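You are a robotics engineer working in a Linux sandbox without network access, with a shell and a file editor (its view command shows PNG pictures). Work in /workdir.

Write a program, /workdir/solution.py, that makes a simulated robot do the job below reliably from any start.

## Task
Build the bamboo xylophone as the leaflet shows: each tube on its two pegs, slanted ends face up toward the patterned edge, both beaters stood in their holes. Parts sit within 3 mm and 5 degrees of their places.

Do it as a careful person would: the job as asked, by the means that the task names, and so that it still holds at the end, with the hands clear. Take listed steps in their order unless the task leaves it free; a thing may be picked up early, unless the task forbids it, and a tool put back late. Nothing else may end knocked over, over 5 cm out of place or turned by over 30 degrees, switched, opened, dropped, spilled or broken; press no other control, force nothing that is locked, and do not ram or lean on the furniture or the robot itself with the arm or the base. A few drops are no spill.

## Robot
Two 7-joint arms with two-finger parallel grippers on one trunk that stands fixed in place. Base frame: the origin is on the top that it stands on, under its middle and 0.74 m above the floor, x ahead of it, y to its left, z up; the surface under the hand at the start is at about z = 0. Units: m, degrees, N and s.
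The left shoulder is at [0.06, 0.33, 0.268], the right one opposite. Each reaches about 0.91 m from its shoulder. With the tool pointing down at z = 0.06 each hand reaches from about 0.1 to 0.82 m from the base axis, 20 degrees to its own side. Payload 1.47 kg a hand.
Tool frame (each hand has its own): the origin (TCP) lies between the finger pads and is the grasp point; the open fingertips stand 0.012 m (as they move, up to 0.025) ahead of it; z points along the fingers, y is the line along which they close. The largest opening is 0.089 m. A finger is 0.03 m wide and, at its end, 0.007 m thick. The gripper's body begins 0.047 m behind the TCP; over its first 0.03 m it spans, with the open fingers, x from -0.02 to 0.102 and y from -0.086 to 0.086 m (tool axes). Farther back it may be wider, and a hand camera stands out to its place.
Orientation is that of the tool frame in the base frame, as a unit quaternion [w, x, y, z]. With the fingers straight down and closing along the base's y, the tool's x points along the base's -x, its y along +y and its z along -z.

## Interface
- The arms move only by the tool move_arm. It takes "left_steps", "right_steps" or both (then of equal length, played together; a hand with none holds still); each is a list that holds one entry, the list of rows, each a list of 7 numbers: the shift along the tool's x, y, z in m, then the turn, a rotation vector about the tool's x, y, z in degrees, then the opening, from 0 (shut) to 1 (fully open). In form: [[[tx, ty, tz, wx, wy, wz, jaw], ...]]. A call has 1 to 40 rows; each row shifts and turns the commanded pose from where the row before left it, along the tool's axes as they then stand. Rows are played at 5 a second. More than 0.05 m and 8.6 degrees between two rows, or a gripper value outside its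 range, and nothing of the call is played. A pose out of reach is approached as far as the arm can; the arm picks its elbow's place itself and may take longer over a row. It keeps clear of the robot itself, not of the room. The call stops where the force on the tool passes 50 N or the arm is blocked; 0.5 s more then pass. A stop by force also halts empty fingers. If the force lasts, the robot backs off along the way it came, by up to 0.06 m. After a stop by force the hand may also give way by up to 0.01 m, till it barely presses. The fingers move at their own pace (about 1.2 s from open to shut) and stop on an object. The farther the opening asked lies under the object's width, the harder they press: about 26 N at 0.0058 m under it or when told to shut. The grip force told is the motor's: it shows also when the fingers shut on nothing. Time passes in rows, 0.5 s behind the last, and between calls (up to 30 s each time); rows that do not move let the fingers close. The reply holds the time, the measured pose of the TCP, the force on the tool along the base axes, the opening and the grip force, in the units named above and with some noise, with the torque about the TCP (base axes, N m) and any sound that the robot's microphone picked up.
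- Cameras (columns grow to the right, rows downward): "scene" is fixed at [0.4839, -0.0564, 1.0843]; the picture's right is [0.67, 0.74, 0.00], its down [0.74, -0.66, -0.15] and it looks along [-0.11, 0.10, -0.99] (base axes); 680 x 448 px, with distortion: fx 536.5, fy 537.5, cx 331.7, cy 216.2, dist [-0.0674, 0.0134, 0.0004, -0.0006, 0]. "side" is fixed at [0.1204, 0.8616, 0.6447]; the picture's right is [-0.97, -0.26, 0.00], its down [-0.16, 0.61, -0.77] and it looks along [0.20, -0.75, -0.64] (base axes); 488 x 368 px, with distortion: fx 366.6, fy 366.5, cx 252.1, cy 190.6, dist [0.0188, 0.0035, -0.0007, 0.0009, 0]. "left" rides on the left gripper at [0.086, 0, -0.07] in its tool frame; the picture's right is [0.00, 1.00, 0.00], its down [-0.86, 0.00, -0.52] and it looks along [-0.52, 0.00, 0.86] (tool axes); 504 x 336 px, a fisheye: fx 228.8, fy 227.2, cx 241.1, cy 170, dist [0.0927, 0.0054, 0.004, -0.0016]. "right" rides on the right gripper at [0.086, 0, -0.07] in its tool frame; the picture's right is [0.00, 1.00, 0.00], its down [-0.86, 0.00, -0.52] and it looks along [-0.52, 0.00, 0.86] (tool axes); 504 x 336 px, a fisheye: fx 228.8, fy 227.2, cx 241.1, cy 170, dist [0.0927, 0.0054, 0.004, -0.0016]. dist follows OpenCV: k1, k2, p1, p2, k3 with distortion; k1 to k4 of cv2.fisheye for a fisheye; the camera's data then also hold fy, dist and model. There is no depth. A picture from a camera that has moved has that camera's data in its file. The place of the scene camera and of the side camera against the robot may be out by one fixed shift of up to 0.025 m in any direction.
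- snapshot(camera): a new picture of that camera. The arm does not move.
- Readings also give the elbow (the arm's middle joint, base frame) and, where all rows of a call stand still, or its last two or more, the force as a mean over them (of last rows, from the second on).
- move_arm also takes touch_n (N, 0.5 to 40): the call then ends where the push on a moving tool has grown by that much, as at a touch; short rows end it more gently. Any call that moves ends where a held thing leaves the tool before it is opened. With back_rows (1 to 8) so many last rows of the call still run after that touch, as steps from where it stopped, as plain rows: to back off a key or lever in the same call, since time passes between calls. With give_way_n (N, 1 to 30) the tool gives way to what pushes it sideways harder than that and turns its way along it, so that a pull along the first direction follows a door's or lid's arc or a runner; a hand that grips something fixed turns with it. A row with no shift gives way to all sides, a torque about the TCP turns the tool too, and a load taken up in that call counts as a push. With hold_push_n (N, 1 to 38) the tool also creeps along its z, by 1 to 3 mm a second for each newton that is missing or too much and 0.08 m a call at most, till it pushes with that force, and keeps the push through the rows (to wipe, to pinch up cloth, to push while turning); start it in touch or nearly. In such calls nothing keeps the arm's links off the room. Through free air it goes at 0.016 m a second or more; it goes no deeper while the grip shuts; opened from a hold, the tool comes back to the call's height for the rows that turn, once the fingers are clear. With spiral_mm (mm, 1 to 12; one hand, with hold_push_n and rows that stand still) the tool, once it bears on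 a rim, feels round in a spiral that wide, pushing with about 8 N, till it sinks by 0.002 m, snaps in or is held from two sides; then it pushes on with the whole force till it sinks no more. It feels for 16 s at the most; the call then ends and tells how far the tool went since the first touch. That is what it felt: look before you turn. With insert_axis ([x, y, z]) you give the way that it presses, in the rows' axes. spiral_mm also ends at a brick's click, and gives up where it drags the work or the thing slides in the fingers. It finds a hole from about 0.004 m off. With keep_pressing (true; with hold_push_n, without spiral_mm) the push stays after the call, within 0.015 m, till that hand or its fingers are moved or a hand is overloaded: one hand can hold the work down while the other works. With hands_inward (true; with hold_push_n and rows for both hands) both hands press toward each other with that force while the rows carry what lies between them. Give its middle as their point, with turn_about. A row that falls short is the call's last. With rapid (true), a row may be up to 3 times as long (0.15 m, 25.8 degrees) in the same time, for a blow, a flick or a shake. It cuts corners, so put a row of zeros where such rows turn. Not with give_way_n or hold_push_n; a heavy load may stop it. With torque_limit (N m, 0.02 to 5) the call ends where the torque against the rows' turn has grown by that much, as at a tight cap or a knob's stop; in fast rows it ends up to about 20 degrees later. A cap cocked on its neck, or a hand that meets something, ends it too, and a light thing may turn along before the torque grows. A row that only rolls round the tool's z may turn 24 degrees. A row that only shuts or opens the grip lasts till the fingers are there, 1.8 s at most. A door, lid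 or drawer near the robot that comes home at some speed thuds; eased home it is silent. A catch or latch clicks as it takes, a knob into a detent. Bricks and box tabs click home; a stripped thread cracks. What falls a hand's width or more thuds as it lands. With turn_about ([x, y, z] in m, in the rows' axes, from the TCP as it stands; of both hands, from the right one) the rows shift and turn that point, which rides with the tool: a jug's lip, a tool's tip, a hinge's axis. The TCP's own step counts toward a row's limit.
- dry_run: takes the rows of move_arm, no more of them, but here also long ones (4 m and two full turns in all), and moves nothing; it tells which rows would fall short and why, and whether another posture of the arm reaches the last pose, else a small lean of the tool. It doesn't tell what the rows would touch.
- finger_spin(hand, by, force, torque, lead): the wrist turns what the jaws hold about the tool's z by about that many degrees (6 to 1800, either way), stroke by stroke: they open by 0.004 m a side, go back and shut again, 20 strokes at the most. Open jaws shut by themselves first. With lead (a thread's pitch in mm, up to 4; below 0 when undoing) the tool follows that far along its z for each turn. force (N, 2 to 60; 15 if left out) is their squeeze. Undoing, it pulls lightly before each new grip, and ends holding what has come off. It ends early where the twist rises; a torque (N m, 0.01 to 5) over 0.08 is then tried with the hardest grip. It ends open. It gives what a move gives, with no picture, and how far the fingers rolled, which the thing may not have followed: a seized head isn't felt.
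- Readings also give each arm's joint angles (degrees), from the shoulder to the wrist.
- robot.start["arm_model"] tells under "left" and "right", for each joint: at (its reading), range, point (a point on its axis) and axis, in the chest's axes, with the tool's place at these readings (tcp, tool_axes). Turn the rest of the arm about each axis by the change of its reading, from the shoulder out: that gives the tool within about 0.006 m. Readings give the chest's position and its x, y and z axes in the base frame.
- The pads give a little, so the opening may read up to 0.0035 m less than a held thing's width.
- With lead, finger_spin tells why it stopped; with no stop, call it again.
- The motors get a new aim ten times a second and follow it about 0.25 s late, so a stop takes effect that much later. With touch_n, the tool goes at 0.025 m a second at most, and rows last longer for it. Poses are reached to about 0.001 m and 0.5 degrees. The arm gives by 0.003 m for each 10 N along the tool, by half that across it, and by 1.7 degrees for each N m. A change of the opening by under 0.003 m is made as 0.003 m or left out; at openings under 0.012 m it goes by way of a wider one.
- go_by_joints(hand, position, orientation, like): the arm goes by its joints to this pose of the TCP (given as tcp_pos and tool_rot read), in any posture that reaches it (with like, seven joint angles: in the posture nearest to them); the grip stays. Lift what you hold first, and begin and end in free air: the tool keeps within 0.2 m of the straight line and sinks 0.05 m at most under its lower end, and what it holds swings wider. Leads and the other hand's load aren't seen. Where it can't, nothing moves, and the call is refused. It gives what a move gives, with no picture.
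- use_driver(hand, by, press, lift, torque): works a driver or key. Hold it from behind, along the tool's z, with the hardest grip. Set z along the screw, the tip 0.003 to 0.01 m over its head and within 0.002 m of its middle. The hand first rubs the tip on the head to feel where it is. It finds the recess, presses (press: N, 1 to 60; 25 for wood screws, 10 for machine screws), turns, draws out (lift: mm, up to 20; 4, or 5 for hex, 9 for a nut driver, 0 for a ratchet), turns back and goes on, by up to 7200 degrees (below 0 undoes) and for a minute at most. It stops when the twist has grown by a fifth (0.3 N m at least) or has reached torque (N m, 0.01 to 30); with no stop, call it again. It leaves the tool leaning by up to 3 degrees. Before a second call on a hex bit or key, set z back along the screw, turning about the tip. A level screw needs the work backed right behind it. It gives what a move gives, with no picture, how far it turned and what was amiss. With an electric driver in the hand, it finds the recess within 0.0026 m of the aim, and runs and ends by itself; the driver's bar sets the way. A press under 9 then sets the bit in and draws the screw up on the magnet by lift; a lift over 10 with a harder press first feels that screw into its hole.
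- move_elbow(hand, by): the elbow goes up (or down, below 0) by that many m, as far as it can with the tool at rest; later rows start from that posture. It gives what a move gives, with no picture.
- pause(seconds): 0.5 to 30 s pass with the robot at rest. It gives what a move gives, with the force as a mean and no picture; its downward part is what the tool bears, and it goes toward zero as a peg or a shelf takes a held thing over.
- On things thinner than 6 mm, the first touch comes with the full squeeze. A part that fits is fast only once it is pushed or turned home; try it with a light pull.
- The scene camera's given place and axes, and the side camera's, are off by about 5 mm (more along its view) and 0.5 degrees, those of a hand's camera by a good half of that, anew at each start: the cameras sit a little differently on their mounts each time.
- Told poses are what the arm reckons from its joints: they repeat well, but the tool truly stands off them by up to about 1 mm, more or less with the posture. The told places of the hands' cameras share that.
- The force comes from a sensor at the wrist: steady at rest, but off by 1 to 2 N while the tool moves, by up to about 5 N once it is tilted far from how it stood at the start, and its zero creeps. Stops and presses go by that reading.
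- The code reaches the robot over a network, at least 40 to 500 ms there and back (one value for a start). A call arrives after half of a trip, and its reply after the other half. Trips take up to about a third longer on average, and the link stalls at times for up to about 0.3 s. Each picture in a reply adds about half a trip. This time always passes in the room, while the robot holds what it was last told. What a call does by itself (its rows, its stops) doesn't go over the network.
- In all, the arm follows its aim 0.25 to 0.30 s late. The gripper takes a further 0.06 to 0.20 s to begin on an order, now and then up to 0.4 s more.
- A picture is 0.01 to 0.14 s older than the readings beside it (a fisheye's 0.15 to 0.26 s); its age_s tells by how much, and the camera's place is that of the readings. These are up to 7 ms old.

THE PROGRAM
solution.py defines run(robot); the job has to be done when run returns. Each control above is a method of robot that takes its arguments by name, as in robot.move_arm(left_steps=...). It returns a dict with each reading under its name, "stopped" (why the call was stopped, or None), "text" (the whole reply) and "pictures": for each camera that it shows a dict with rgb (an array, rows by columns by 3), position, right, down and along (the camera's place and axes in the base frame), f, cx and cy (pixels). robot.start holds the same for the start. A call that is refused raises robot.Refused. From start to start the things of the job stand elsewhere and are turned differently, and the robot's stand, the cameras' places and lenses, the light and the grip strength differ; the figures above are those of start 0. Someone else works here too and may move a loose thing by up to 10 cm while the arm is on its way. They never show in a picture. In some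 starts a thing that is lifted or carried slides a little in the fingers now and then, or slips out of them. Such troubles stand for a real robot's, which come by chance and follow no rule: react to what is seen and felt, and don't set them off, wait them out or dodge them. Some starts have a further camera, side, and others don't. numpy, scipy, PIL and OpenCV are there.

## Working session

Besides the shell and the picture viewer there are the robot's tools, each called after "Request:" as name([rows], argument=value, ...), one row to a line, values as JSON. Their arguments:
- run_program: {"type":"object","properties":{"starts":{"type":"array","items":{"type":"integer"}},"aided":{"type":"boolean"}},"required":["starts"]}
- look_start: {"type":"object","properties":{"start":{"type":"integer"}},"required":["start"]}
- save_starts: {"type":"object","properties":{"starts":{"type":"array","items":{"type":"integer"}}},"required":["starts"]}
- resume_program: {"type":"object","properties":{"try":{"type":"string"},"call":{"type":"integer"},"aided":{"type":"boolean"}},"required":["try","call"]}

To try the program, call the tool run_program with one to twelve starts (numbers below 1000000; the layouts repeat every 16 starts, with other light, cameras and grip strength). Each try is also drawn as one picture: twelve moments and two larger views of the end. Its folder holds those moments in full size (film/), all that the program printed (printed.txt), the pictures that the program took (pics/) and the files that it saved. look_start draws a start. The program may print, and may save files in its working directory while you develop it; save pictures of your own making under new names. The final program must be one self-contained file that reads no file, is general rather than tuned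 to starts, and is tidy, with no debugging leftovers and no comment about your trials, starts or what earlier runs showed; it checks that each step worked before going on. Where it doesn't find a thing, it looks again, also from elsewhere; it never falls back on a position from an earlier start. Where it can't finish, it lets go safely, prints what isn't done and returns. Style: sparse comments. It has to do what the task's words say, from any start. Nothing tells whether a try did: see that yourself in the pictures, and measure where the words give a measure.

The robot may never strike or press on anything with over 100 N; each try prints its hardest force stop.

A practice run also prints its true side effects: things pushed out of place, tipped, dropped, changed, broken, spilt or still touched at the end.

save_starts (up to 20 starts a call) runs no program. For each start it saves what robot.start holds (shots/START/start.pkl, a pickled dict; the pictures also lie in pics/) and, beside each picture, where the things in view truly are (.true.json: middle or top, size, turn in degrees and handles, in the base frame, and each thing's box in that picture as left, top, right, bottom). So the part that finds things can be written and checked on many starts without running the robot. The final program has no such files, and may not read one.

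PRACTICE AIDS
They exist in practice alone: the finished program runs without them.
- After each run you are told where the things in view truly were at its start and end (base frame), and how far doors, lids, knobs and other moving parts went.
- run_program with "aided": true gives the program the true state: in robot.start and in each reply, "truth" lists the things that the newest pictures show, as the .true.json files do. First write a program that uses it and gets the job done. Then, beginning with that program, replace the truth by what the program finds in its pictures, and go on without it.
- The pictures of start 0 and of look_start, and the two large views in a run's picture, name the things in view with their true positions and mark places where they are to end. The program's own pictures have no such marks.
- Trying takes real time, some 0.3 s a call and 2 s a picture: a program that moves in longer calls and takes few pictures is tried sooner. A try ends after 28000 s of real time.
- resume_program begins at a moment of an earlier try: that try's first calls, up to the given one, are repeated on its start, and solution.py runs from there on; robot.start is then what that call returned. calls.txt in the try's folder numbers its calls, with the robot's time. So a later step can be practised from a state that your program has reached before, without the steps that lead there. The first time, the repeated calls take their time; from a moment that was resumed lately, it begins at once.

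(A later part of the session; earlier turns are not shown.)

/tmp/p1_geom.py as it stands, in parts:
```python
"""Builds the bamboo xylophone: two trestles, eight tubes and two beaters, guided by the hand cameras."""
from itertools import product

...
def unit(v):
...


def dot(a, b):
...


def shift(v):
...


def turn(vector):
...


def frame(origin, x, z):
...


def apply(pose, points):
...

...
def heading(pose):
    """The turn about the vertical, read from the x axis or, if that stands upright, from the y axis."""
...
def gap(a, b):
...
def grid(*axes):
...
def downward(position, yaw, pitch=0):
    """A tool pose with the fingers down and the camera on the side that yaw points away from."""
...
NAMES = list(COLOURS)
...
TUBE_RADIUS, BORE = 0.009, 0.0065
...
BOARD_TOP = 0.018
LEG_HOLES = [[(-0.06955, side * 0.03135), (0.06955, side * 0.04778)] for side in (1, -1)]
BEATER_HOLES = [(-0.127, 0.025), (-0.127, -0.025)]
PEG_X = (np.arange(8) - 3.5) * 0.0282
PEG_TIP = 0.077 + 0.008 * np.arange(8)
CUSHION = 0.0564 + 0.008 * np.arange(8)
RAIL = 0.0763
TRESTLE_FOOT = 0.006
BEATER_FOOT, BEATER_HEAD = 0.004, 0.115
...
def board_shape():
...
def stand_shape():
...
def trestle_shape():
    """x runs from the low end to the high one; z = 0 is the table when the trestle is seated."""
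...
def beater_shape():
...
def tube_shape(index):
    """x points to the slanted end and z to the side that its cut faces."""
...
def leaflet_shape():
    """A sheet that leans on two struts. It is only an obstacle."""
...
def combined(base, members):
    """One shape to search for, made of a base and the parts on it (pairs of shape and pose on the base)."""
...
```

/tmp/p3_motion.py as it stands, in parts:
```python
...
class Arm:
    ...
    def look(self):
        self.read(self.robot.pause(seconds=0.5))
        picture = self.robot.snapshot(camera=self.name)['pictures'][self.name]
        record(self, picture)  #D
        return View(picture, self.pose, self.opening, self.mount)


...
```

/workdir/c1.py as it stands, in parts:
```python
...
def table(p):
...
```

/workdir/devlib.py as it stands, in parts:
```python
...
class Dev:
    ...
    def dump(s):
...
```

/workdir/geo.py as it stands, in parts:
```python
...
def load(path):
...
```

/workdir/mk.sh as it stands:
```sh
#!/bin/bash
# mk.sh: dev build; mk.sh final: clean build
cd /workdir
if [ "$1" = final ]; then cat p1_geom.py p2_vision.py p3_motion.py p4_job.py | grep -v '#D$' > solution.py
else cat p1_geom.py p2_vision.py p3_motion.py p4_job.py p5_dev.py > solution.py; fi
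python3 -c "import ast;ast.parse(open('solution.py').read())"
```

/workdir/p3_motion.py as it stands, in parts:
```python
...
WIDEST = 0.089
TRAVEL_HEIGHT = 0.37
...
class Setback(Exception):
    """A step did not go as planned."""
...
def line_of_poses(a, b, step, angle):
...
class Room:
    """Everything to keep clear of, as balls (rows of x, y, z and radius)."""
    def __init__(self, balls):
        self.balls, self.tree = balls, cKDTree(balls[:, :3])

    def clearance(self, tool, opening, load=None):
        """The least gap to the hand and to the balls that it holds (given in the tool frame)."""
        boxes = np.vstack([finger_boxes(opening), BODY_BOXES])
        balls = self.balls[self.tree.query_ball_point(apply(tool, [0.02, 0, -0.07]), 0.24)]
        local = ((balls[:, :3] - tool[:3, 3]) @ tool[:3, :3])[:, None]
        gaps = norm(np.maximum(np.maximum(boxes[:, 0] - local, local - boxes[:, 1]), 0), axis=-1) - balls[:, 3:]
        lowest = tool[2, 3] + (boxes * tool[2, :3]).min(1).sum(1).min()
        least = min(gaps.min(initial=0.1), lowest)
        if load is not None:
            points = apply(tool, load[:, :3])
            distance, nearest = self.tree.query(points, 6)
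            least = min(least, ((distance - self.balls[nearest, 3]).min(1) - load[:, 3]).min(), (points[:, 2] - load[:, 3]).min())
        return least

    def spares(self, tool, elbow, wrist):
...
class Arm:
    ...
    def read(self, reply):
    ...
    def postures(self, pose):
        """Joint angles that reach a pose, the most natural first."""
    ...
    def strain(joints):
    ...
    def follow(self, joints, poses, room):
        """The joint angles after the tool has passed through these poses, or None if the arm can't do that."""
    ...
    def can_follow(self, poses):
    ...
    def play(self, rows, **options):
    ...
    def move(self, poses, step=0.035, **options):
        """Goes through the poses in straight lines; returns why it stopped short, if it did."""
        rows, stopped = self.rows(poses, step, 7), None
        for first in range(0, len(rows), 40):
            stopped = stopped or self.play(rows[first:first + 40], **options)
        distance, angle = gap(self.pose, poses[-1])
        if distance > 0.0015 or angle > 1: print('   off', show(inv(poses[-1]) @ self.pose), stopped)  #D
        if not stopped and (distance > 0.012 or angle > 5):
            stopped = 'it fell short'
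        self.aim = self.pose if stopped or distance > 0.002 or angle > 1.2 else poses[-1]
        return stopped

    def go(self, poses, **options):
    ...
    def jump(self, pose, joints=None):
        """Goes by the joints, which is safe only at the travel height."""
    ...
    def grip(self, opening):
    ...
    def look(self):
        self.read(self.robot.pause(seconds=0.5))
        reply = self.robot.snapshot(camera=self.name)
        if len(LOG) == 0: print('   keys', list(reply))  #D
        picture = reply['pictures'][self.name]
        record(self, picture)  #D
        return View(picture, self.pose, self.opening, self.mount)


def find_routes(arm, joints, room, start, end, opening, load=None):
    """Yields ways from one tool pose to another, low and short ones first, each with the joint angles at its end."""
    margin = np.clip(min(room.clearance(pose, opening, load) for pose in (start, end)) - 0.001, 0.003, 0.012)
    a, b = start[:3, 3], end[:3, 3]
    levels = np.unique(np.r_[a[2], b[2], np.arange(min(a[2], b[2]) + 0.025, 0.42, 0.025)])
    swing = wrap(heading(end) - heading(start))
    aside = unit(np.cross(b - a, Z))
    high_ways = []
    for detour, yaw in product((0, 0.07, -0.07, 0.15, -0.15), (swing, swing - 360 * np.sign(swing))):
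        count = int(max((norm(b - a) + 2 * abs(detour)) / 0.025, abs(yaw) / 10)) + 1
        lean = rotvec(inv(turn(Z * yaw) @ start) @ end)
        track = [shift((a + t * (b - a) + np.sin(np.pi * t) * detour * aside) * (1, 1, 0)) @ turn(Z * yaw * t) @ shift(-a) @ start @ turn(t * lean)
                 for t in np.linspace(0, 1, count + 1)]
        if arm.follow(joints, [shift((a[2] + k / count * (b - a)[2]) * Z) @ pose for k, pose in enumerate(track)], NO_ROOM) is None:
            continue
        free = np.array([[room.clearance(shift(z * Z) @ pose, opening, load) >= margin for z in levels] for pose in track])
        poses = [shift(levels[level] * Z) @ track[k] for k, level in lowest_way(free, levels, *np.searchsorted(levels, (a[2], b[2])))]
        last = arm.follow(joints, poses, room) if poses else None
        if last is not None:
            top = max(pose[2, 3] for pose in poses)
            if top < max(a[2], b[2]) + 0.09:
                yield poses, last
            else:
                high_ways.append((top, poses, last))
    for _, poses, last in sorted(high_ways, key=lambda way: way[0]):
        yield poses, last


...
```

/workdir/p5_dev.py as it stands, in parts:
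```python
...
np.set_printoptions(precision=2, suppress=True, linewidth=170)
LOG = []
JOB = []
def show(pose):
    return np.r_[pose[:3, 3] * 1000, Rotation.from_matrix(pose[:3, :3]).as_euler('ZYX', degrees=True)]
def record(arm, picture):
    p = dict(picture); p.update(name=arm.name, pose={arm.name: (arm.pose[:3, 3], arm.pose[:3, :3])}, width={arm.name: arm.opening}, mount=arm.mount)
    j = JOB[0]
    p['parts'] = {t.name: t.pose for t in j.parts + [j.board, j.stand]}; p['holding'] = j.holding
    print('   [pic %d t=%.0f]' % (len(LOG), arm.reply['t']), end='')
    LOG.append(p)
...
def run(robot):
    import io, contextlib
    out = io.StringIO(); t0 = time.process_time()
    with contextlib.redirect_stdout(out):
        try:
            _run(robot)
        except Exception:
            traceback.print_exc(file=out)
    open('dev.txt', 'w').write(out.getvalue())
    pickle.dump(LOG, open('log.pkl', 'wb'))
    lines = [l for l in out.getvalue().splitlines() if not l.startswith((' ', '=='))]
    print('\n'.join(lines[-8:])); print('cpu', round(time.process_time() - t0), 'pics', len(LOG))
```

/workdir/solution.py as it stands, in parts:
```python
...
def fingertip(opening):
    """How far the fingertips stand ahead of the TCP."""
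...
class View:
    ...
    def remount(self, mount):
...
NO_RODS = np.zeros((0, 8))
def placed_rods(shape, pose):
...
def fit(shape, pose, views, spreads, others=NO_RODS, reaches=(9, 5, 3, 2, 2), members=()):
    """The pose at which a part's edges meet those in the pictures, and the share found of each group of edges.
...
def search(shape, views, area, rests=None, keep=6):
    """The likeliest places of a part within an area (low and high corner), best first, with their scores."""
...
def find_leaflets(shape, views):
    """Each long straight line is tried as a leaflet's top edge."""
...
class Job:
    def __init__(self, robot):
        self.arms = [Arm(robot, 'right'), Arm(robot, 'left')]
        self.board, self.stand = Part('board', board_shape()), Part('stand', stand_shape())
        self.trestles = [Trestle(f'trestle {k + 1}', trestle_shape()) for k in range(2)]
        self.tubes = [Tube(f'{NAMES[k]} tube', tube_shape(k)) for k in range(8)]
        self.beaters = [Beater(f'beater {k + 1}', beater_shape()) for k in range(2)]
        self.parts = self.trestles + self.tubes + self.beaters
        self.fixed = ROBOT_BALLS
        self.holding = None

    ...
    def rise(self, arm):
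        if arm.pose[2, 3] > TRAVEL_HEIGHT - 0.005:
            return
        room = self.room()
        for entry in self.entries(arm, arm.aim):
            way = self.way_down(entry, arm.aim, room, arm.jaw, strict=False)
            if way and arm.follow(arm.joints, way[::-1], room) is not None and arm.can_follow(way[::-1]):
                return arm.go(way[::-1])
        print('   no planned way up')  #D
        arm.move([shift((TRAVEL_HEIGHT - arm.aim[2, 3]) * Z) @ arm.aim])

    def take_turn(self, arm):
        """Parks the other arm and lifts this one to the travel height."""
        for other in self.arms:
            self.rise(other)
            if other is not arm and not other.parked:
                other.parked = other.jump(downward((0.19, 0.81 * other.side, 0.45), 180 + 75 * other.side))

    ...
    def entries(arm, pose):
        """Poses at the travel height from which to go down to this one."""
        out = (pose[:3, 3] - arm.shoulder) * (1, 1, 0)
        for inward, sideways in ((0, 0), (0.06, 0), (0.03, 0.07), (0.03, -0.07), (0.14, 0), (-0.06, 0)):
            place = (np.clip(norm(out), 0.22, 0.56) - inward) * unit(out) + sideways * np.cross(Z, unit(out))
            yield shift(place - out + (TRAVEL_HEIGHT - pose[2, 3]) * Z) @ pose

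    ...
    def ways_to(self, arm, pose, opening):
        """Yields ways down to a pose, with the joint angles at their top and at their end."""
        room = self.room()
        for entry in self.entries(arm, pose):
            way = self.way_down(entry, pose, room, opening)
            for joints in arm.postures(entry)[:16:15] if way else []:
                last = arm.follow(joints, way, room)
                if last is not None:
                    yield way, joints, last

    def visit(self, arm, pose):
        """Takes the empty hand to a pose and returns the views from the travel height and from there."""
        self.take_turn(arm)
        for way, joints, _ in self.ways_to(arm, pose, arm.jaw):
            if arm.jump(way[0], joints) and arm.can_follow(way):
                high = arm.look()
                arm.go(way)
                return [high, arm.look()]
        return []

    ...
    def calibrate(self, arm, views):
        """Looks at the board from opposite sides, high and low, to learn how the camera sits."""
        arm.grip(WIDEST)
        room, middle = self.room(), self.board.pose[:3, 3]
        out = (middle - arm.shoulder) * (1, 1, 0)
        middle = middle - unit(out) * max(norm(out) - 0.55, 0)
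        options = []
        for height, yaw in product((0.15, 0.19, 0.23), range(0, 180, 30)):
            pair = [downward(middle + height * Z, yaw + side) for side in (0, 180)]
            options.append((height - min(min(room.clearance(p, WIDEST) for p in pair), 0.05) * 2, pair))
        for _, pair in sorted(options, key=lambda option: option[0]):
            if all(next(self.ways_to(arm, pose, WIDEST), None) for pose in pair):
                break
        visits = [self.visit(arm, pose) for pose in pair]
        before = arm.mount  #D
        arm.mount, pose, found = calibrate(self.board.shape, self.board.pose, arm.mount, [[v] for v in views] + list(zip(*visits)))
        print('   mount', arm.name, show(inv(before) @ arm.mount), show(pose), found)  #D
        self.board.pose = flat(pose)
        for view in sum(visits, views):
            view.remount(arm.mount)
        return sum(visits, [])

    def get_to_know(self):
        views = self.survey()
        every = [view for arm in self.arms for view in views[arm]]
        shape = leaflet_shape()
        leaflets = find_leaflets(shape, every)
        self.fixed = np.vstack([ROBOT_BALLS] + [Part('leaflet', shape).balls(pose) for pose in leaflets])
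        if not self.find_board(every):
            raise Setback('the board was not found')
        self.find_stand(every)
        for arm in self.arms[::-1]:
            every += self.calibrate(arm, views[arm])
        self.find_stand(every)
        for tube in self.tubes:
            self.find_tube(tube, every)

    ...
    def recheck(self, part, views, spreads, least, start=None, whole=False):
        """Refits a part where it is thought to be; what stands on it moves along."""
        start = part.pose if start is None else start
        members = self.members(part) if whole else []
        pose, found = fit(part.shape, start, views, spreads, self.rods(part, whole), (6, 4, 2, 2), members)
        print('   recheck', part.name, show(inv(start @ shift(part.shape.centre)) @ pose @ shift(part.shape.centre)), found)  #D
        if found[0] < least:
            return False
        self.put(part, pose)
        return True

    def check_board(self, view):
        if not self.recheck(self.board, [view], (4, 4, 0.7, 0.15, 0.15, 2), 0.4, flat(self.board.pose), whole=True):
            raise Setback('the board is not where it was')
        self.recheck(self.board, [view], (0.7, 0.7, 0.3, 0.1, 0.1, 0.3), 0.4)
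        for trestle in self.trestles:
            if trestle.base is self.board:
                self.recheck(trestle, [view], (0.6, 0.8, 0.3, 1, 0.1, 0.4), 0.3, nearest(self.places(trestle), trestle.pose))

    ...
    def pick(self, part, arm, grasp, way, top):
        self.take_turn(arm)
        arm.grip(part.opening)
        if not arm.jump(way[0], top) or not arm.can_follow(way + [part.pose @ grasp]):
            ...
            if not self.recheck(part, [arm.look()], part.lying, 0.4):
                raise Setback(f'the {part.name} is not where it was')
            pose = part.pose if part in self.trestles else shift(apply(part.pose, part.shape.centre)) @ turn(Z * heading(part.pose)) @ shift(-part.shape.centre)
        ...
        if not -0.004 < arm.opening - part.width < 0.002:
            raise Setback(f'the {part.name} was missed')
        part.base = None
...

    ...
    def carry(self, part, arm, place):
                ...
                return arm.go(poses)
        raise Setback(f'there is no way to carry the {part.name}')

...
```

```bash
cd /workdir && cat > p4_job.py <<'E'
# ---------------------------------------------------------------- the job

TABLE = np.array([[-0.05, -0.9], [0.75, 0.9]])
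ON_TABLE = (4, 4, 0.7, 0.15, 0.15, 2)
ROBOT_BALLS = np.vstack([np.c_[grid([0.06], [-0.33, 0.33], np.arange(0, 0.2, 0.02)), [0.065, *[0.053] * 9] * 2],
                         np.c_[grid([0.06], [-0.33, 0.33], [0.22, 0.26, 0.3]), [0.08] * 6],
                         np.c_[grid([0], [0], np.arange(0, 0.3, 0.03)), [0.055] * 10]])


def flat(pose):
    return shift(pose[:3, 3] * (1, 1, 0)) @ turn(Z * heading(pose))


def nearest(poses, pose):
    return min(poses, key=lambda other: np.dot(gap(other, pose), (1, 1e-3)))


def lean(tool):
    """How far the line along which the fingers close is off level."""
    return np.degrees(np.arcsin(tool[2, 1]))


def backed_off(tool, distance):
    """The tool moved upward within the plane of its fingers."""
    return shift(distance * unit(Z - tool[2, 1] * tool[:3, 1])) @ tool


class Grasp:
    """A tool pose in a part's frame, the width between the fingers there, and how awkward it is."""

    def __init__(self, tips, width, awkward, seats=True):
        self.pose, self.width, self.awkward, self.seats = tips @ shift(-fingertip(width) * Z), width, awkward, seats
        self.opening, self.release = width + 0.012, width + 0.005


def fingertips(depth, yaw, pitch):
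    """Fingertips that reach this far under the origin with their lower corner."""
    return downward((0.015 * np.sin(np.radians(abs(pitch))) - depth) * Z, yaw, pitch)


class Part:
    def __init__(self, name, shape):
        self.name, self.shape = name, shape
        self.pose = self.base = None

    def balls(self, pose=None):
        return np.c_[apply(self.pose if pose is None else pose, self.shape.balls[:, :3]), self.shape.balls[:, 3]]

    def stance(self):
        """The frame that the grasps refer to."""
        return self.pose


class Trestle(Part):
    depth, lying, held = BOARD_TOP - TRESTLE_FOOT, (4, 4, 0.7, 1, 0.2, 3), (1.5, 0.7, 1.5, 1.5, 1.5, 1)

    def grasps(self):
        for yaw, pitch in product((0, 180), (0, 15, -15, 30, -30)):
            yield Grasp(shift(RAIL * Z) @ fingertips(0.01, yaw, pitch), 0.0116, abs(pitch) / 10)


class Tube(Part):
    depth, lying, held = PEG_TIP[0] - CUSHION[0], (4, 4, 0.5, 10, 0.3, 3), (1.5, 0.7, 1, 6, 1.5, 0.7)

    def stance(self):
        return frame(self.pose[:3, 3], self.pose[:3, 0], Z - self.pose[2, 0] * self.pose[:3, 0])

    def grasps(self):
        for yaw, pitch, roll, along in product((0, 180), (0, 15, -15, 30, -30), (0, 8, -8, 16, -16), (0, 0.03, -0.03)):
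            tips = shift(along * X) @ turn(X * roll) @ fingertips(min(0.006, 0.008 - 0.00035 * abs(roll)), yaw, pitch)
            seats = not along and abs(lean(inv(self.pose) @ self.stance() @ tips)) < 7
            yield Grasp(tips, 2 * TUBE_RADIUS, abs(pitch) / 10 + abs(roll) / 8 + abs(along) * 50, seats)


class Beater(Part):
    depth, lying, held = BOARD_TOP - BEATER_FOOT, (4, 4, 0.5, 0.3, 0.3, 0.01), (1, 0.7, 1, 2.5, 2.5, 0.01)

    def grasps(self):
        for yaw, pitch in product(range(0, 360, 45), (0, 15, -15, 30, -30)):
            yield Grasp(shift(BEATER_HEAD * Z) @ fingertips(0.009, yaw, pitch), 0.016, abs(pitch) / 10)


class Job:
    def __init__(self, robot):
        self.arms = [Arm(robot, 'right'), Arm(robot, 'left')]
        self.board, self.stand = Part('board', board_shape()), Part('stand', stand_shape())
        self.trestles = [Trestle(f'trestle {k + 1}', trestle_shape()) for k in range(2)]
        self.tubes = [Tube(f'{NAMES[k]} tube', tube_shape(k)) for k in range(8)]
        self.beaters = [Beater(f'beater {k + 1}', beater_shape()) for k in range(2)]
        self.parts = self.trestles + self.tubes + self.beaters
        self.fixed = ROBOT_BALLS
        self.holding = None

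    def room(self, without=None):
        things = [self.board, self.stand] + self.parts
        return Room(np.vstack([self.fixed] + [p.balls() for p in things if p.pose is not None and p is not without]))

    def rods(self, without, whole=False):
        others = [p for p in self.parts if p.pose is not None and p is not without and not (whole and p.base is without)]
        return np.vstack([NO_RODS] + [placed_rods(p.shape, p.pose) for p in others])

    # ---- getting about

    def rise(self, arm):
        if arm.pose[2, 3] > TRAVEL_HEIGHT - 0.005:
            return
        room = self.room()
        for entry in self.entries(arm, arm.aim):
            way = self.way_down(entry, arm.aim, room, arm.jaw, strict=False)
            if way and arm.follow(arm.joints, way[::-1], room) is not None and arm.can_follow(way[::-1]):
                return arm.go(way[::-1])
        print('   no planned way up')  #D
        arm.move([shift((TRAVEL_HEIGHT - arm.aim[2, 3]) * Z) @ arm.aim])

    def take_turn(self, arm):
        """Parks the other arm and lifts this one to the travel height."""
        for other in self.arms:
            self.rise(other)
            if other is not arm and not other.parked:
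                other.parked = other.jump(downward((0.19, 0.81 * other.side, 0.45), 180 + 75 * other.side))

    @staticmethod
    def entries(arm, pose):
        """Poses at the travel height from which to go down to this one."""
        out = (pose[:3, 3] - arm.shoulder) * (1, 1, 0)
        for inward, sideways in ((0, 0), (0.06, 0), (0.03, 0.07), (0.03, -0.07), (0.14, 0), (-0.06, 0)):
            place = (np.clip(norm(out), 0.22, 0.56) - inward) * unit(out) + sideways * np.cross(Z, unit(out))
            yield shift(place - out + (TRAVEL_HEIGHT - pose[2, 3]) * Z) @ pose

    @staticmethod
    def way_down(entry, pose, room, opening, strict=True):
        least = min(0.008, room.clearance(pose, opening) - 0.001)
        for above in (0.06, 0.15, 0) if least > 0.002 or not strict else ():
            way = [entry, backed_off(pose, min(above, entry[2, 3] - pose[2, 3])), pose]
            poses = line_of_poses(*way[:2], 0.02, 10) + line_of_poses(*way[1:], 0.02, 10)
            if all(room.clearance(p, opening) >= least for p in poses):
                return way

    def ways_to(self, arm, pose, opening):
        """Yields ways down to a pose, with the joint angles at their top and at their end."""
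        room = self.room()
        for entry in self.entries(arm, pose):
            way = self.way_down(entry, pose, room, opening)
            for joints in arm.postures(entry)[:16:15] if way else []:
                last = arm.follow(joints, way, room)
                if last is not None:
                    yield way, joints, last

    def visit(self, arm, pose):
        """Takes the empty hand to a pose and returns the views from the travel height and from there."""
        self.take_turn(arm)
        for way, joints, _ in self.ways_to(arm, pose, arm.jaw):
            if arm.jump(way[0], joints) and arm.can_follow(way):
                high = arm.look()
                arm.go(way)
                return [high, arm.look()]
        return []

    # ---- finding things

    def survey(self):
        views = {}
        for arm in self.arms:
            self.take_turn(arm)
            arm.grip(WIDEST)
            tool = downward(0 * Z, 90 * arm.side, -31)
            views[arm] = []
            for x, y in ((0.26, -0.1), (0.46, 0.12), (0.44, 0.42), (0.26, 0.66)):
                if arm.jump(shift(np.array([x, y * arm.side, 0.48]) - apply(tool, [0.086, 0, -0.07])) @ tool):
                    views[arm].append(arm.look())
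        return views

    def find_board(self, views, area=TABLE):
        for _, pose in search(self.board.shape, views, area, keep=3):
            pose, found = max((fit(self.board.shape, pose @ turn(Z * yaw), views, (8, 8, 2, 0.3, 0.3, 4)) for yaw in (0, 180)), key=lambda f: f[1][1])
            print('   board', show(pose), found)  #D
            if found[1] > 0.3:
                self.board.pose = flat(pose)
                return True
        return False

    def find_stand(self, views):
        members = [(p, shift([x, y, 0])) for pair, x in ((self.trestles, 0.0135), (self.beaters, -0.1115)) for p, y in zip(pair, (0.024, -0.024))]
        for score, pose in search(combined(self.stand.shape, [(p.shape, place) for p, place in members]), views, TABLE)[:1]:
            if score > 0.35:
                self.stand.pose = flat(fit(self.stand.shape, pose, views, (6, 6, 0.5, 0.2, 0.2, 4))[0])
                for part, place in members:
                    part.pose, part.base = self.stand.pose @ place, self.stand
                for part, _ in members:
                    part.pose, found = fit(part.shape, part.pose, views, part.lying, self.rods(part), (4, 3, 2, 2))
                    print('  ', part.name, show(part.pose), found)  #D

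    def find_tube(self, tube, views, area=TABLE):
        for score, pose in search(tube.shape, views, area, keep=3)[:1]:
            if score > 0.6:
                tube.pose, found = max((fit(tube.shape, pose @ turn(Z * yaw), views, tube.lying) for yaw in (0, 180)), key=lambda f: f[1][2])
                print('  ', tube.name, round(score, 2), show(tube.pose), found)  #D

    def calibrate(self, arm, views):
        """Looks at the board from opposite sides, high and low, to learn how the camera sits."""
        arm.grip(WIDEST)
        room, middle = self.room(), self.board.pose[:3, 3]
        out = (middle - arm.shoulder) * (1, 1, 0)
        middle = middle - unit(out) * (norm(out) - np.clip(norm(out), 0.27, 0.55))
        options = []
        for height, yaw in product((0.15, 0.19, 0.23), range(0, 180, 30)):
            pair = [downward(middle + height * Z, yaw + side) for side in (0, 180)]
            options.append((height - min(min(room.clearance(p, WIDEST) for p in pair), 0.05) * 2, pair))
        for _, pair in sorted(options, key=lambda option: option[0]):
            if all(next(self.ways_to(arm, pose, WIDEST), None) for pose in pair):
                break
        visits = [self.visit(arm, pose) for pose in pair]
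        before = arm.mount  #D
        arm.mount, pose, found = calibrate(self.board.shape, self.board.pose, arm.mount, [[v] for v in views] + list(zip(*visits)))
        print('   mount', arm.name, show(inv(before) @ arm.mount), show(pose), found)  #D
        self.board.pose = flat(pose)
        for view in sum(visits, views):
            view.remount(arm.mount)
        return sum(visits, [])

    def get_to_know(self):
        views = self.survey()
        every = [view for arm in self.arms for view in views[arm]]
        shape = leaflet_shape()
        leaflets = find_leaflets(shape, every)
        self.fixed = np.vstack([ROBOT_BALLS] + [Part('leaflet', shape).balls(pose) for pose in leaflets])
        if not self.find_board(every):
            raise Setback('the board was not found')
        self.find_stand(every)
        for arm in self.arms[::-1]:
            every += self.calibrate(arm, views[arm])
        self.find_stand(every)
        for tube in self.tubes:
            self.find_tube(tube, every)

    def members(self, base):
        return [(p.shape, inv(base.pose) @ p.pose) for p in self.parts if p.base is base]

    def recheck(self, part, views, spreads, least, start=None, whole=False):
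        """Refits a part where it is thought to be; what stands on it moves along."""
        start = part.pose if start is None else start
        members = self.members(part) if whole else []
        pose, found = fit(part.shape, start, views, spreads, self.rods(part, whole), (6, 4, 2, 2), members)
        print('   recheck', part.name, show(inv(start @ shift(part.shape.centre)) @ pose @ shift(part.shape.centre)), found)  #D
        if found[0] < least:
            return False
        self.put(part, pose)
        return True

    def check_board(self, view):
        if not self.recheck(self.board, [view], ON_TABLE, 0.4, flat(self.board.pose), whole=True):
            raise Setback('the board is not where it was')
        self.recheck(self.board, [view], (0.7, 0.7, 0.3, 0.1, 0.1, 0.3), 0.4)
        for trestle in self.trestles:
            if trestle.base is self.board:
                self.recheck(trestle, [view], (0.6, 0.8, 0.3, 1, 0.1, 0.4), 0.3, nearest(self.seats(trestle), trestle.pose))

    def put(self, part, pose):
        for other in self.parts:
            if other.base is part:
                other.pose = pose @ inv(part.pose) @ other.pose
        part.pose = pose

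    # ---- planning

    def seats(self, part):
        """The poses in which a part sits in its place."""
        if part in self.tubes:
            k = self.tubes.index(part)
            back, front = sorted((apply(t.pose, [PEG_X[k], 0, CUSHION[k]]) for t in self.trestles), key=lambda p: -dot(p, self.board.pose[:3, 1]))
            up = self.board.pose[:3, 2]
            return [frame((back + front) / 2 + TUBE_RADIUS * up, front - back, up)]
        if part in self.trestles:
            ends = [np.c_[holes, (0, 0)] for holes in LEG_HOLES]
            seats = [frame(pair.mean(0), pair[1] - pair[0], Z) for pair in ends]
        else:
            seats = [shift([x, y, 0]) @ turn(Z * yaw) for x, y in BEATER_HOLES for yaw in range(0, 360, 45)]
        taken = [p.pose[:3, 3] for p in self.parts if p.base is self.board and p is not part and type(p) is type(part)]
        seats = [self.board.pose @ seat for seat in seats]
        return [seat for seat in seats if all(norm(seat[:3, 3] - other) > 0.02 for other in taken)]

    def free_spots(self, tube):
        """Roomy places on the table from which a tube can be taken straight to its seat."""
        room, seat, options = self.room(tube), self.seats(tube)[0], []
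        above = downward(0.02 * Z, 0)
        arms = [arm for arm in self.arms if len(arm.postures(seat @ above))] or self.arms
        for x, y, yaw in grid(np.arange(0.14, 0.5, 0.03), np.arange(-0.6, 0.61, 0.03), np.arange(0, 180, 45)):
            spot = shift([x, y, TUBE_RADIUS]) @ turn(Z * yaw)
            if any(0.24 < norm((spot[:3, 3] - arm.shoulder)[:2]) < 0.62 for arm in arms):
                space = min(room.gaps(tube.balls(spot)).min(), 0.04)
                if space > 0.014 and all(norm((spot[:3, 3] - arm.shoulder)[:2]) > 0.17 for arm in self.arms):
                    options.append((gap(spot, tube.pose)[0] + gap(spot, seat)[0] / 2 - 12 * space, spot))
        spots = []
        for _, spot in sorted(options, key=lambda option: option[0]):
            if len(spots) < 10 and all(gap(spot, other)[0] > 0.05 for other in spots) and room.clearance(shift(0.03 * Z) @ spot @ above, 0.03) > 0.012:
                spots.append(spot)
        return spots + [spot @ turn(Z * 180) for spot in spots]

    def plans(self, part, seating):
        """Yields an arm, a grasp, the way down to it with its first posture, and a place that can be reached with it."""
        room, picks, options = self.room(part), [], []
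        grasps = [grasp for grasp in part.grasps() if grasp.seats or not seating]
        places = self.seats(part) if seating else self.free_spots(part)
        for arm, grasp in product(self.arms, grasps):
            tool = part.stance() @ grasp.pose
            space = room.clearance(backed_off(tool, 0.003), grasp.opening), room.clearance(backed_off(tool, 0.05), grasp.opening)
            for joints in arm.postures(tool)[:1] if min(space) > 0.001 else []:
                cramped = max(0.02 - space[1], 0) * 150
                picks.append((grasp.awkward + cramped + arm.strain(joints) + 0.3 * arm.parked, arm, grasp, joints))
        for arm in self.arms:
            for cost, _, grasp, first in sorted((pick for pick in picks if pick[1] is arm), key=lambda pick: pick[0])[:16]:
                hold = inv(part.pose) @ part.stance() @ grasp.pose
                for k, place in enumerate(places):
                    for last in arm.postures(place @ hold)[:1] if room.clearance(place @ hold, grasp.release) > -0.001 else []:
                        options.append((cost + arm.strain(last) + abs(last[6] - first[6]) / 200 + (not seating) * k % 10 / 10, arm, grasp, hold, place))
        print('   options', len(picks), len(options))  #D
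        tried = []
        for cost, arm, grasp, hold, place in sorted(options, key=lambda option: option[0]):
            tool, over = part.pose @ hold, shift((part.depth + 0.015) * Z) @ place @ hold
            lifted = backed_off(tool, 0.035)
            if tried.count((arm, grasp)) < 3:
                tried.append((arm, grasp))
                for way, top, joints in islice(self.ways_to(arm, backed_off(tool, 0.05), grasp.opening), 1):
                    joints = arm.follow(joints, [tool, lifted], room)
                    route = joints is not None and next(find_routes(arm, joints, room, lifted, over, grasp.width, part.balls(inv(hold))), None)
                    if route and arm.follow(route[1], [place @ hold], room) is not None:
                        print('   plan', seating, arm.name, show(grasp.pose), round(cost, 2), top, route[1], 'height %.2f' % max(p[2, 3] for p in route[0]))  #D
                        tried += [(arm, grasp)] * 3
                        yield arm, grasp, way, top, place

    # ---- handling

    def pick(self, part, arm, grasp, way, top):
        self.take_turn(arm)
        arm.grip(grasp.opening)
        if not arm.jump(way[0], top) or not arm.can_follow(way + [part.stance() @ grasp.pose]):
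            return False
        arm.go(way)
        for height in (0.03, None):
            if not self.recheck(part, [arm.look()], part.lying, 0.4):
                raise Setback(f'the {part.name} is not where it was')
            target = part.stance() @ grasp.pose
            if height:
                arm.go([backed_off(target, height)])
        arm.go([backed_off(target, 0.02), target], step=0.005, touch_n=4)
        print('   at pick', show(inv(target) @ arm.pose), arm.force)  #D
        self.holding = inv(arm.pose) @ part.pose
        self.holding[1, 3] -= (inv(arm.pose) @ target)[1, 3]
        arm.grip(0)
        print('   gripped', arm.opening, arm.force, show(inv(target) @ arm.pose))  #D
        if not -0.004 < arm.opening - grasp.width < 0.002:
            raise Setback(f'the {part.name} was missed')
        part.base = None
        arm.go([backed_off(arm.aim, 0.018)], step=0.004)
        arm.go([backed_off(arm.aim, 0.017)])
        return True

    def check_hold(self, part, arm, view):
        pose, found = fit(part.shape, arm.pose @ self.holding, [view], part.held, reaches=(9, 5, 3, 2, 2))
        c = shift(part.shape.centre); print('   held', show(inv(self.holding @ c) @ inv(arm.pose) @ pose @ c), found, arm.opening)  #D
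        self.holding, part.pose = inv(arm.pose) @ pose, pose

    def carry(self, part, arm, grasp, place):
        over = shift((part.depth + 0.015) * Z) @ place @ inv(self.holding)
        if part in self.trestles:
            over = shift(0.015 * unit(self.board.pose[:3, 3] - place[:3, 3])) @ over
        for poses, _ in find_routes(arm, arm.joints, self.room(part), arm.aim, over, grasp.width, part.balls(self.holding)):
            if arm.can_follow(poses[len(poses) % 2::2][-38:] + [place @ inv(self.holding)]):
                return arm.go(poses)
        raise Setback(f'there is no way to carry the {part.name}')

    def lay_down(self, part, arm, grasp, place):
        self.check_hold(part, arm, arm.look())
        target = place @ inv(self.holding)
        arm.go([backed_off(target, 0.01)], step=0.01)
        stopped = arm.move([backed_off(target, -0.002)], step=0.002, touch_n=3)
        print('   laid', show(inv(target) @ arm.pose), arm.force, stopped and stopped[:80])  #D
        part.pose, self.holding = arm.pose @ self.holding, None
        arm.grip(grasp.opening)
        arm.go([backed_off(arm.aim, 0.05)], step=0.01)
        self.recheck(part, [arm.look()], part.lying, 0.4, place)

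    def insert(self, part, arm, grasp, place):
        for attempt in range(4):
            view = arm.look()
            self.check_hold(part, arm, view)
            self.check_board(view)
            place = nearest(self.seats(part), place)
            over = shift((part.depth + 0.005) * Z) @ place
            error = inv(over) @ part.pose
            print('   align', show(error))  #D
            ends = part.shape.feet
            if attempt and norm((apply(error, ends) - ends)[:, :2], axis=1).max() < 0.0007:
                break
            arm.go([over @ inv(self.holding)], step=0.01)
        drop = part.pose[2, 3] - place[2, 3]
        start = arm.pose
        stopped = arm.move([shift(-(drop + 0.002) * Z) @ arm.aim], step=0.0015, touch_n=4)
        left = drop - (start - arm.pose)[2, 3]
        print('   down', round(left * 1000, 1), show(inv(start) @ arm.pose), arm.force, stopped and stopped[:80])  #D
        if left > 0.002:
            arm.look()  #D
            stopped = arm.play([[0] * 7] * 3, hold_push_n=10, spiral_mm=3)
            arm.aim = arm.pose
            left = drop - (start - arm.pose)[2, 3]
            print('   spiral', round(left * 1000, 1), show(inv(start) @ arm.pose), arm.force, stopped, arm.reply['text'][-500:])  #D
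        arm.grip(grasp.release)
        self.holding = None
        part.pose, part.base = place, self.board
        arm.go([backed_off(arm.aim, 0.05)], step=0.01)
        view = arm.look()
        self.check_board(view)
        self.recheck(part, [view], (1, 1, 1, 2, 1, 1), 0.3)

    def advance(self, part):
        """Takes a part to its seat or, if no arm can do that, a tube to a better place on the table."""
        for seating in (True, False) if part in self.tubes else (True,):
            for arm, grasp, way, top, place in islice(self.plans(part, seating), 8):
                if self.pick(part, arm, grasp, way, top):
                    self.check_hold(part, arm, arm.look())
                    self.carry(part, arm, grasp, place)
                    return (self.insert if seating else self.lay_down)(part, arm, grasp, place)
        raise Setback(f'no arm can take the {part.name}')


def run(robot):
    job = Job(robot)
    job.get_to_know()
    for part in job.parts:
        for _ in range(3):
            if part.base is not job.board:
                print('==', part.name, job.arms[0].reply['t'], job.arms[1].reply['t'])  #D
                job.advance(part)
    job.take_turn(None)
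E
python3 - <<'E'
def sub(f,a,b):
    s=open(f).read(); assert s.count(a)==1,(f,a); open(f,'w').write(s.replace(a,b))
sub('p1_geom.py','from itertools import product','from itertools import islice, product')
sub('p3_motion.py',"""            points = apply(tool, load[:, :3])
            distance, nearest = self.tree.query(points, 6)
            least = min(least, ((distance - self.balls[nearest, 3]).min(1) - load[:, 3]).min(), (points[:, 2] - load[:, 3]).min())
        return least
""","""            load = np.c_[apply(tool, load[:, :3]), load[:, 3]]
            least = min(least, self.gaps(load).min(), (load[:, 2] - load[:, 3]).min())
        return least

    def gaps(self, balls):
        distance, near = self.tree.query(balls[:, :3], 6)
        wide = norm(balls[:, None, :3] - self.wide[:, :3], axis=-1) - self.wide[:, 3]
        return np.c_[distance - self.balls[near, 3], wide].min(1) - balls[:, 3]
""")
sub('p3_motion.py',"self.balls, self.tree = balls, cKDTree(balls[:, :3])","self.balls, self.tree, self.wide = balls, cKDTree(balls[:, :3]), balls[balls[:, 3] > 0.03]")
sub('p3_motion.py',"""        if len(LOG) == 0: print('   keys', list(reply))  #D
""","")
sub('p3_motion.py',"""        reply = self.robot.snapshot(camera=self.name)
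        picture = reply['pictures'][self.name]
""","""        picture = self.robot.snapshot(camera=self.name)['pictures'][self.name]
""")
sub('p3_motion.py',"""        if distance > 0.0015 or angle > 1: print('   off', show(inv(poses[-1]) @ self.pose), stopped)  #D
""","""        MOVES.append((self.name, self.aim, poses[-1], self.pose, stopped, options))  #D
        if distance > 0.002 or angle > 1: print('   off', show(inv(poses[-1]) @ self.pose), stopped and stopped[:200])  #D
""")
sub('p5_dev.py',"LOG = []\n","LOG = []\nMOVES = []\n")
sub('p5_dev.py',"    pickle.dump(LOG, open('log.pkl', 'wb'))\n","    pickle.dump(LOG, open('log.pkl', 'wb')); pickle.dump(MOVES, open('moves.pkl', 'wb'))\n")
sub('p5_dev.py',"p['holding'] = j.holding","p['holding'] = j.holding; p['aim'] = arm.aim")
E
./mk.sh
cat > pt.py <<'E'
# offline planning test with true poses
import sys,pickle,time,io,contextlib,json,glob
exec(open('solution.py').read())
from truth import things
class R: pass
def setup(s,rng=None):
    r=R(); r.start=pickle.load(open(f'shots/{s}/start.pkl','rb')); j=Job(r)
    T=things(s); P=lambda t,z=0,d=0: shift([*t['centre'][:2],z])@turn(Z*(t['yaw']+d))
    lf=[P(t) for t in T if 'leaflet' in t['name']]
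    if len(lf)<2 and s in LEFT: lf.append(shift([0.553,LEFT[s],0])@turn(Z*-90))
    j.fixed=np.vstack([ROBOT_BALLS]+[Part('l',leaflet_shape()).balls(p) for p in lf])
    j.board.pose=P([t for t in T if t['name']=='xylophone board'][0])
    for p,t in zip(j.trestles,[t for t in T if t['name']=='trestle']): p.pose=P(t); p.base=j.stand
    for p,t in zip(j.beaters,[t for t in T if t['name']=='beater']): p.pose=P(t); p.base=j.stand
    j.stand.pose=j.trestles[0].pose.copy(); j.stand.pose[:3,3]=(j.trestles[0].pose+j.trestles[1].pose)[:3,3]/2; j.stand.pose=j.stand.pose@shift(-0.0135*X)
    for p in j.tubes:
        t=[t for t in T if t['name'].startswith(p.name.split()[0])]
        if t: p.pose=P(t[0],0.009,-90)
    return j
LEFT={0:0.36,1:0.38,3:0.4,8:0.42,9:0.38,11:0.42,14:0.55,4:-0.55,10:-0.55}
LEFT={k:v for k,v in LEFT.items() if v>0}
if __name__=='__main__':
  for s in map(int,sys.argv[1:]):
    j=setup(s); line=f'{s}: '
    for p in j.parts:
        if p.pose is None: line+=' ?'; continue
        t0=time.time(); txt=''
        for _ in range(3):
            pl=None
            for seating in (True,False) if p in j.tubes else (True,):
                o=io.StringIO()
                with contextlib.redirect_stdout(o): pl=next(j.plans(p,seating),None)
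                if pl: break
            if not pl: txt+='FAIL'; p.pose=j.seats(p)[0]; p.base=j.board; break
            h=float(o.getvalue().split('height')[1])
            txt+=pl[0].name[0]+('' if seating else '*')+(f'({pl[1].awkward:.0f})' if pl[1].awkward else '')+(f'^{h}' if h>0.25 else '')
            for a in j.arms: a.parked=a is not pl[0]
            p.pose=pl[4]
            if seating: p.base=j.board; break
        dt=time.time()-t0
        line+=' '+p.name[:3]+':'+txt+(f'[{dt:.0f}s]' if dt>3 else '')
    print(line,flush=True)
E
(python3 pt.py 0 1 2 3 4 5 6 7 > /tmp/a.txt 2>&1 & python3 pt.py 8 9 10 11 12 13 14 15 > /tmp/b.txt 2>&1; wait; cat /tmp/a.txt /tmp/b.txt)
```

```text
0:  tre:r^0.39 tre:r^0.27 pin:r pur:l blu:r tea:l gre:l yel:l ora:l red:r bea:r^0.26 bea:r^0.26
1:  tre:l tre:r pin:l pur:l blu:r tea:l gre:l yel:r ora:l(2) red:r bea:r bea:r
2:  tre:r tre:r(2)^0.4[4s] pin:r pur:l blu:r tea:l(2) gre:l yel:l ora:l red:r bea:r bea:r
3:  tre:l tre:l^0.37 pin:l(2) pur:l blu:l tea:l gre:l yel:l ora:l(2) red:l bea:l bea:l
4:  tre:r(2)[3s] tre:r pin:r pur:r(3) blu:l tea:r gre:r yel:l ora:r red:r bea:r bea:r
5:  tre:r^0.39[3s] tre:r^0.39 pin:r pur:l*(3)l blu:l tea:l(2) gre:l yel:r ora:l red:r bea:r bea:r^0.26
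6:  tre:FAIL[19s] tre:FAIL[9s] pin:r(2) pur:r blu:l tea:l gre:l yel:r ora:l red:l(2) bea:l bea:l
7:  tre:r^0.39[3s] tre:r(2)^0.4[4s] pin:r pur:l blu:l tea:l(2) gre:l yel:l ora:l(2) red:l bea:l bea:l^0.26
8:  tre:r tre:r(3)^0.37[10s] pin:l(3) pur:l blu:r tea:l gre:l yel:r ora:l red:l bea:l bea:l(2)
9:  tre:r tre:r pin:l pur:l blu:l tea:r(2) gre:l yel:l ora:r red:r bea:r bea:r
10:  tre:r tre:r pin:r pur:l(2) blu:l tea:r gre:r(3) yel:l ora:l red:l bea:r bea:r
11:  tre:l tre:FAIL[10s] pin:l(2) pur:l blu:l tea:l gre:l yel:r ora:r red:r bea:r bea:r^0.29
12:  tre:r^0.39 tre:r^0.39 pin:r pur:r blu:r tea:l gre:l yel:l ora:l red:l(2) bea:l^0.26 bea:l^0.26
13:  tre:l(2)^0.4[11s] tre:FAIL[8s] pin:l(2) pur:r blu:r(2) tea:l gre:l yel:r ora:l red:l bea:l bea:l
14:  tre:r tre:r^0.27 pin:l pur:l blu:l(2) tea:l gre:l yel:l*(2)l(2) ora:l(3) red:l(2) bea:l bea:l
15:  tre:r tre:r pin:l pur:l blu:r tea:l gre:l yel:l ora:l red:r bea:r bea:r(2)
```

```bash
cd /workdir && cat > e12.py <<'E'
import sys
sys.argv=sys.argv[:1]+sys.argv[1:]
src=open('pt.py').read().split("if __name__")[0]
exec(src)
_lw=lowest_way; n=[0]
def lowest_way(free,levels,a,b):
    n[0]+=1
    if n[0]<=int(sys.argv[3]):
        for l in range(len(levels))[::-1]: print('%.3f'%levels[l],''.join('.' if f else '#' for f in free[:,l]))
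        print()
    return _lw(free,levels,a,b)
j=setup(int(sys.argv[1])); p=j.trestles[int(sys.argv[2])]
print(show(p.pose),[show(s) for s in j.seats(p)])
pl=next(j.plans(p,True),None)
E
python3 e12.py 5 0 4; python3 e12.py 6 0 3
```

```text
[ 311. -285.    0. -111.    0.    0.] [array([ 429.86,  -50.35,    0.  , -179.26,    0.  ,    0.  ]), array([438.14,  28.35,   0.  , 167.26,   0.  ,   0.  ])]
   options 14 28
0.418 ............
0.393 ............
0.368 ............
0.343 ............
0.318 ............
0.293 ............
0.268 ............
0.243 ............
0.218 ............
0.193 ..#.........
0.168 ###.........
0.143 .######.....
0.126 .#..####....
0.118 .#..####....

0.418 ..................
0.393 ..................
0.368 ........##........
0.343 .......####.......
0.318 ......#####.......
0.293 ......######......
0.268 ......#####.......
0.243 .......#####......
0.218 .....##########...
0.193 ...#.##########...
0.168 ###############...
0.143 ..#############...
0.126 ..#############...
0.118 ..#############...

0.418 ..................
0.393 ..................
0.368 ..................
0.343 ..................
0.318 ..................
0.293 ..................
0.268 ..................
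0.243 ..................
0.218 ..................
0.193 ...#..............
0.168 ####..............
0.143 .###..............
0.126 .###..............
0.118 .###..............

0.418 ........................
0.393 ........................
0.368 ........................
0.343 ........................
0.318 ........................
0.293 ........................
0.268 ........................
0.243 ........................
0.218 ........................
0.193 ........................
0.168 ##......................
0.143 .#......................
0.126 .#......................
0.118 .#......................

   plan True right [ -0.     0.    91.28 180.     0.   180.  ] 1.24 [  9.86 -42.36   0.18 129.09   0.12  93.27 -59.  ] [ 18.2    7.79  19.18 127.49  -3.6   45.21  39.02] height 0.39
[ 356. -260.    0.  -84.    0.    0.] [array([416.18, 106.51,   0.  , -75.26,   0.  ,   0.  ]), array([337.82,  95.49,   0.  , -88.74,   0.  ,   0.  ])]
   options 14 28
0.418 ................
0.393 ................
0.368 ................
0.343 ................
0.318 ................
0.293 ................
0.268 ................
0.243 ................
0.218 ........#.......
0.193 ..#.....#.......
0.168 ####.####.......
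0.143 #########.......
0.126 .########.......
0.118 .#########......

0.418 ......................
0.393 ......................
0.368 ......................
0.343 ...........#####......
0.318 ..........######......
0.293 ..........######......
0.268 .........########.....
0.243 ......############....
0.218 ....###############...
0.193 ...################...
0.168 ###################...
0.143 ##################....
0.126 .################.....
0.118 .################.....

0.418 ......................
0.393 ......................
0.368 ......................
0.343 ......................
0.318 ......................
0.293 ......................
0.268 ......................
0.243 ......................
0.218 ......................
0.193 ..##......##..........
0.168 ####......##..........
0.143 ########..##..........
0.126 .###.########.........
0.118 .###.#########........
```

```bash
cd /workdir && cat > e12.py <<'E'
import sys
src=open('pt.py').read().split("if __name__")[0]
exec(src)
_lw=lowest_way
def lowest_way(free,levels,a,b):
    w=_lw(free,levels,a,b); print('way',len(free),[(k,int(l)) for k,l in w][:30]); return w
_sp=Room.spares
def sp(self,*a):
    r=_sp(self,*a)
    if not r: print('   spares fails',show(a[0]),a[1],a[2])
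    return r
Room.spares=sp
j=setup(int(sys.argv[1])); p=j.trestles[int(sys.argv[2])]
pl=next(j.plans(p,True),None)
E
python3 e12.py 5 0 | head -12
```

```text
   options 14 28
way 12 []
way 18 []
way 18 []
way 24 []
way 12 []
way 18 []
way 18 []
way 24 []
way 15 []
way 21 []
way 21 []
```

```bash
cd /workdir && cat > ed.py <<'E'
def sub(f,a,b):
    f={'1':'p1_geom.py','2':'p2_vision.py','3':'p3_motion.py','4':'p4_job.py','5':'p5_dev.py'}.get(str(f),f)
    s=open(f).read(); assert s.count(a)==1,(f,a,s.count(a)); open(f,'w').write(s.replace(a,b))
def block(f,start,end,new):
    f={'1':'p1_geom.py','2':'p2_vision.py','3':'p3_motion.py','4':'p4_job.py','5':'p5_dev.py'}.get(str(f),f)
    s=open(f).read(); assert s.count(start)==1,(start,s.count(start)); a=s.index(start); b=s.index(end,a+1) if end else len(s)
    open(f,'w').write(s[:a]+new+s[b:])
E
python3 - <<'E'
from ed import *
sub(3,"""    margin = np.clip(min(room.clearance(pose, opening, load) for pose in (start, end)) - 0.001, 0.003, 0.012)
""","""    least = np.clip(min(room.clearance(pose, opening, load) for pose in (start, end)) - 0.001, -0.002, 0.001)
""")
sub(3,"""        free = np.array([[room.clearance(shift(z * Z) @ pose, opening, load) >= margin for z in levels] for pose in track])
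""","""        margins = np.minimum(least + 0.006 * np.minimum(np.arange(count + 1), np.arange(count, -1, -1)), 0.014)
        free = np.array([[room.clearance(shift(z * Z) @ pose, opening, load) for z in levels] for pose in track]) >= margins[:, None]
""")
sub(3,"if top < max(a[2], b[2]) + 0.09:","if top < max(a[2], b[2]) + 0.12:")
E
./mk.sh; (python3 pt.py 0 1 2 3 4 5 6 7 > /tmp/a.txt 2>&1 & python3 pt.py 8 9 10 11 12 13 14 15 > /tmp/b.txt 2>&1; wait; cat /tmp/a.txt /tmp/b.txt)
```

```text
0:  tre:l tre:r pin:r pur:l blu:r tea:l gre:l yel:l ora:l red:r bea:r^0.26 bea:r^0.26
1:  tre:l tre:l pin:l pur:l blu:r tea:l gre:l yel:r ora:l(2) red:r bea:r bea:r
2:  tre:r tre:r pin:r pur:l blu:r tea:l(2) gre:l yel:l ora:l red:r bea:r bea:r^0.29
3:  tre:l tre:l pin:l(2) pur:l blu:l tea:l gre:l yel:l ora:l(2) red:l bea:l bea:l
4:  tre:r tre:r pin:r pur:r(3) blu:l tea:r gre:r yel:l ora:r red:r bea:r bea:r
5:  tre:l tre:r pin:r pur:l*(3)l blu:l tea:l(2) gre:l yel:r ora:l red:r bea:r bea:r^0.26
6:  tre:l tre:l pin:r(2) pur:r blu:l tea:l gre:l yel:r ora:l red:l(2) bea:l^0.29 bea:l^0.29
7:  tre:l tre:r pin:r pur:l blu:l tea:l(2) gre:l yel:l ora:l(2) red:l bea:l^0.26 bea:l^0.26
8:  tre:r tre:r pin:l(3) pur:l blu:r tea:l gre:l yel:r ora:l red:l bea:l bea:l^0.29
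9:  tre:r tre:r pin:l pur:l blu:l tea:r(2) gre:l yel:l ora:r red:r bea:r bea:r^0.26
10:  tre:r tre:r pin:r pur:l blu:l tea:r gre:r(3) yel:l ora:l red:l bea:r bea:r^0.26
11:  tre:l tre:l pin:l(2) pur:l blu:l tea:l gre:l yel:r ora:r red:r bea:r^0.29 bea:r^0.29
12:  tre:r tre:r pin:r pur:r blu:r tea:l gre:l yel:l ora:l red:l(2) bea:l^0.26 bea:l^0.26
13:  tre:l tre:l pin:l(2) pur:r blu:r(2) tea:l gre:l yel:r ora:l red:l bea:l^0.29 bea:l^0.29
14:  tre:r tre:r pin:l pur:l blu:l(2) tea:l gre:l yel:l*(2)l(2) ora:l(3)^0.27 red:l(2) bea:l bea:l^0.29
15:  tre:r tre:r pin:l pur:l blu:r tea:l gre:l yel:l ora:l red:r bea:r bea:r(2)
```

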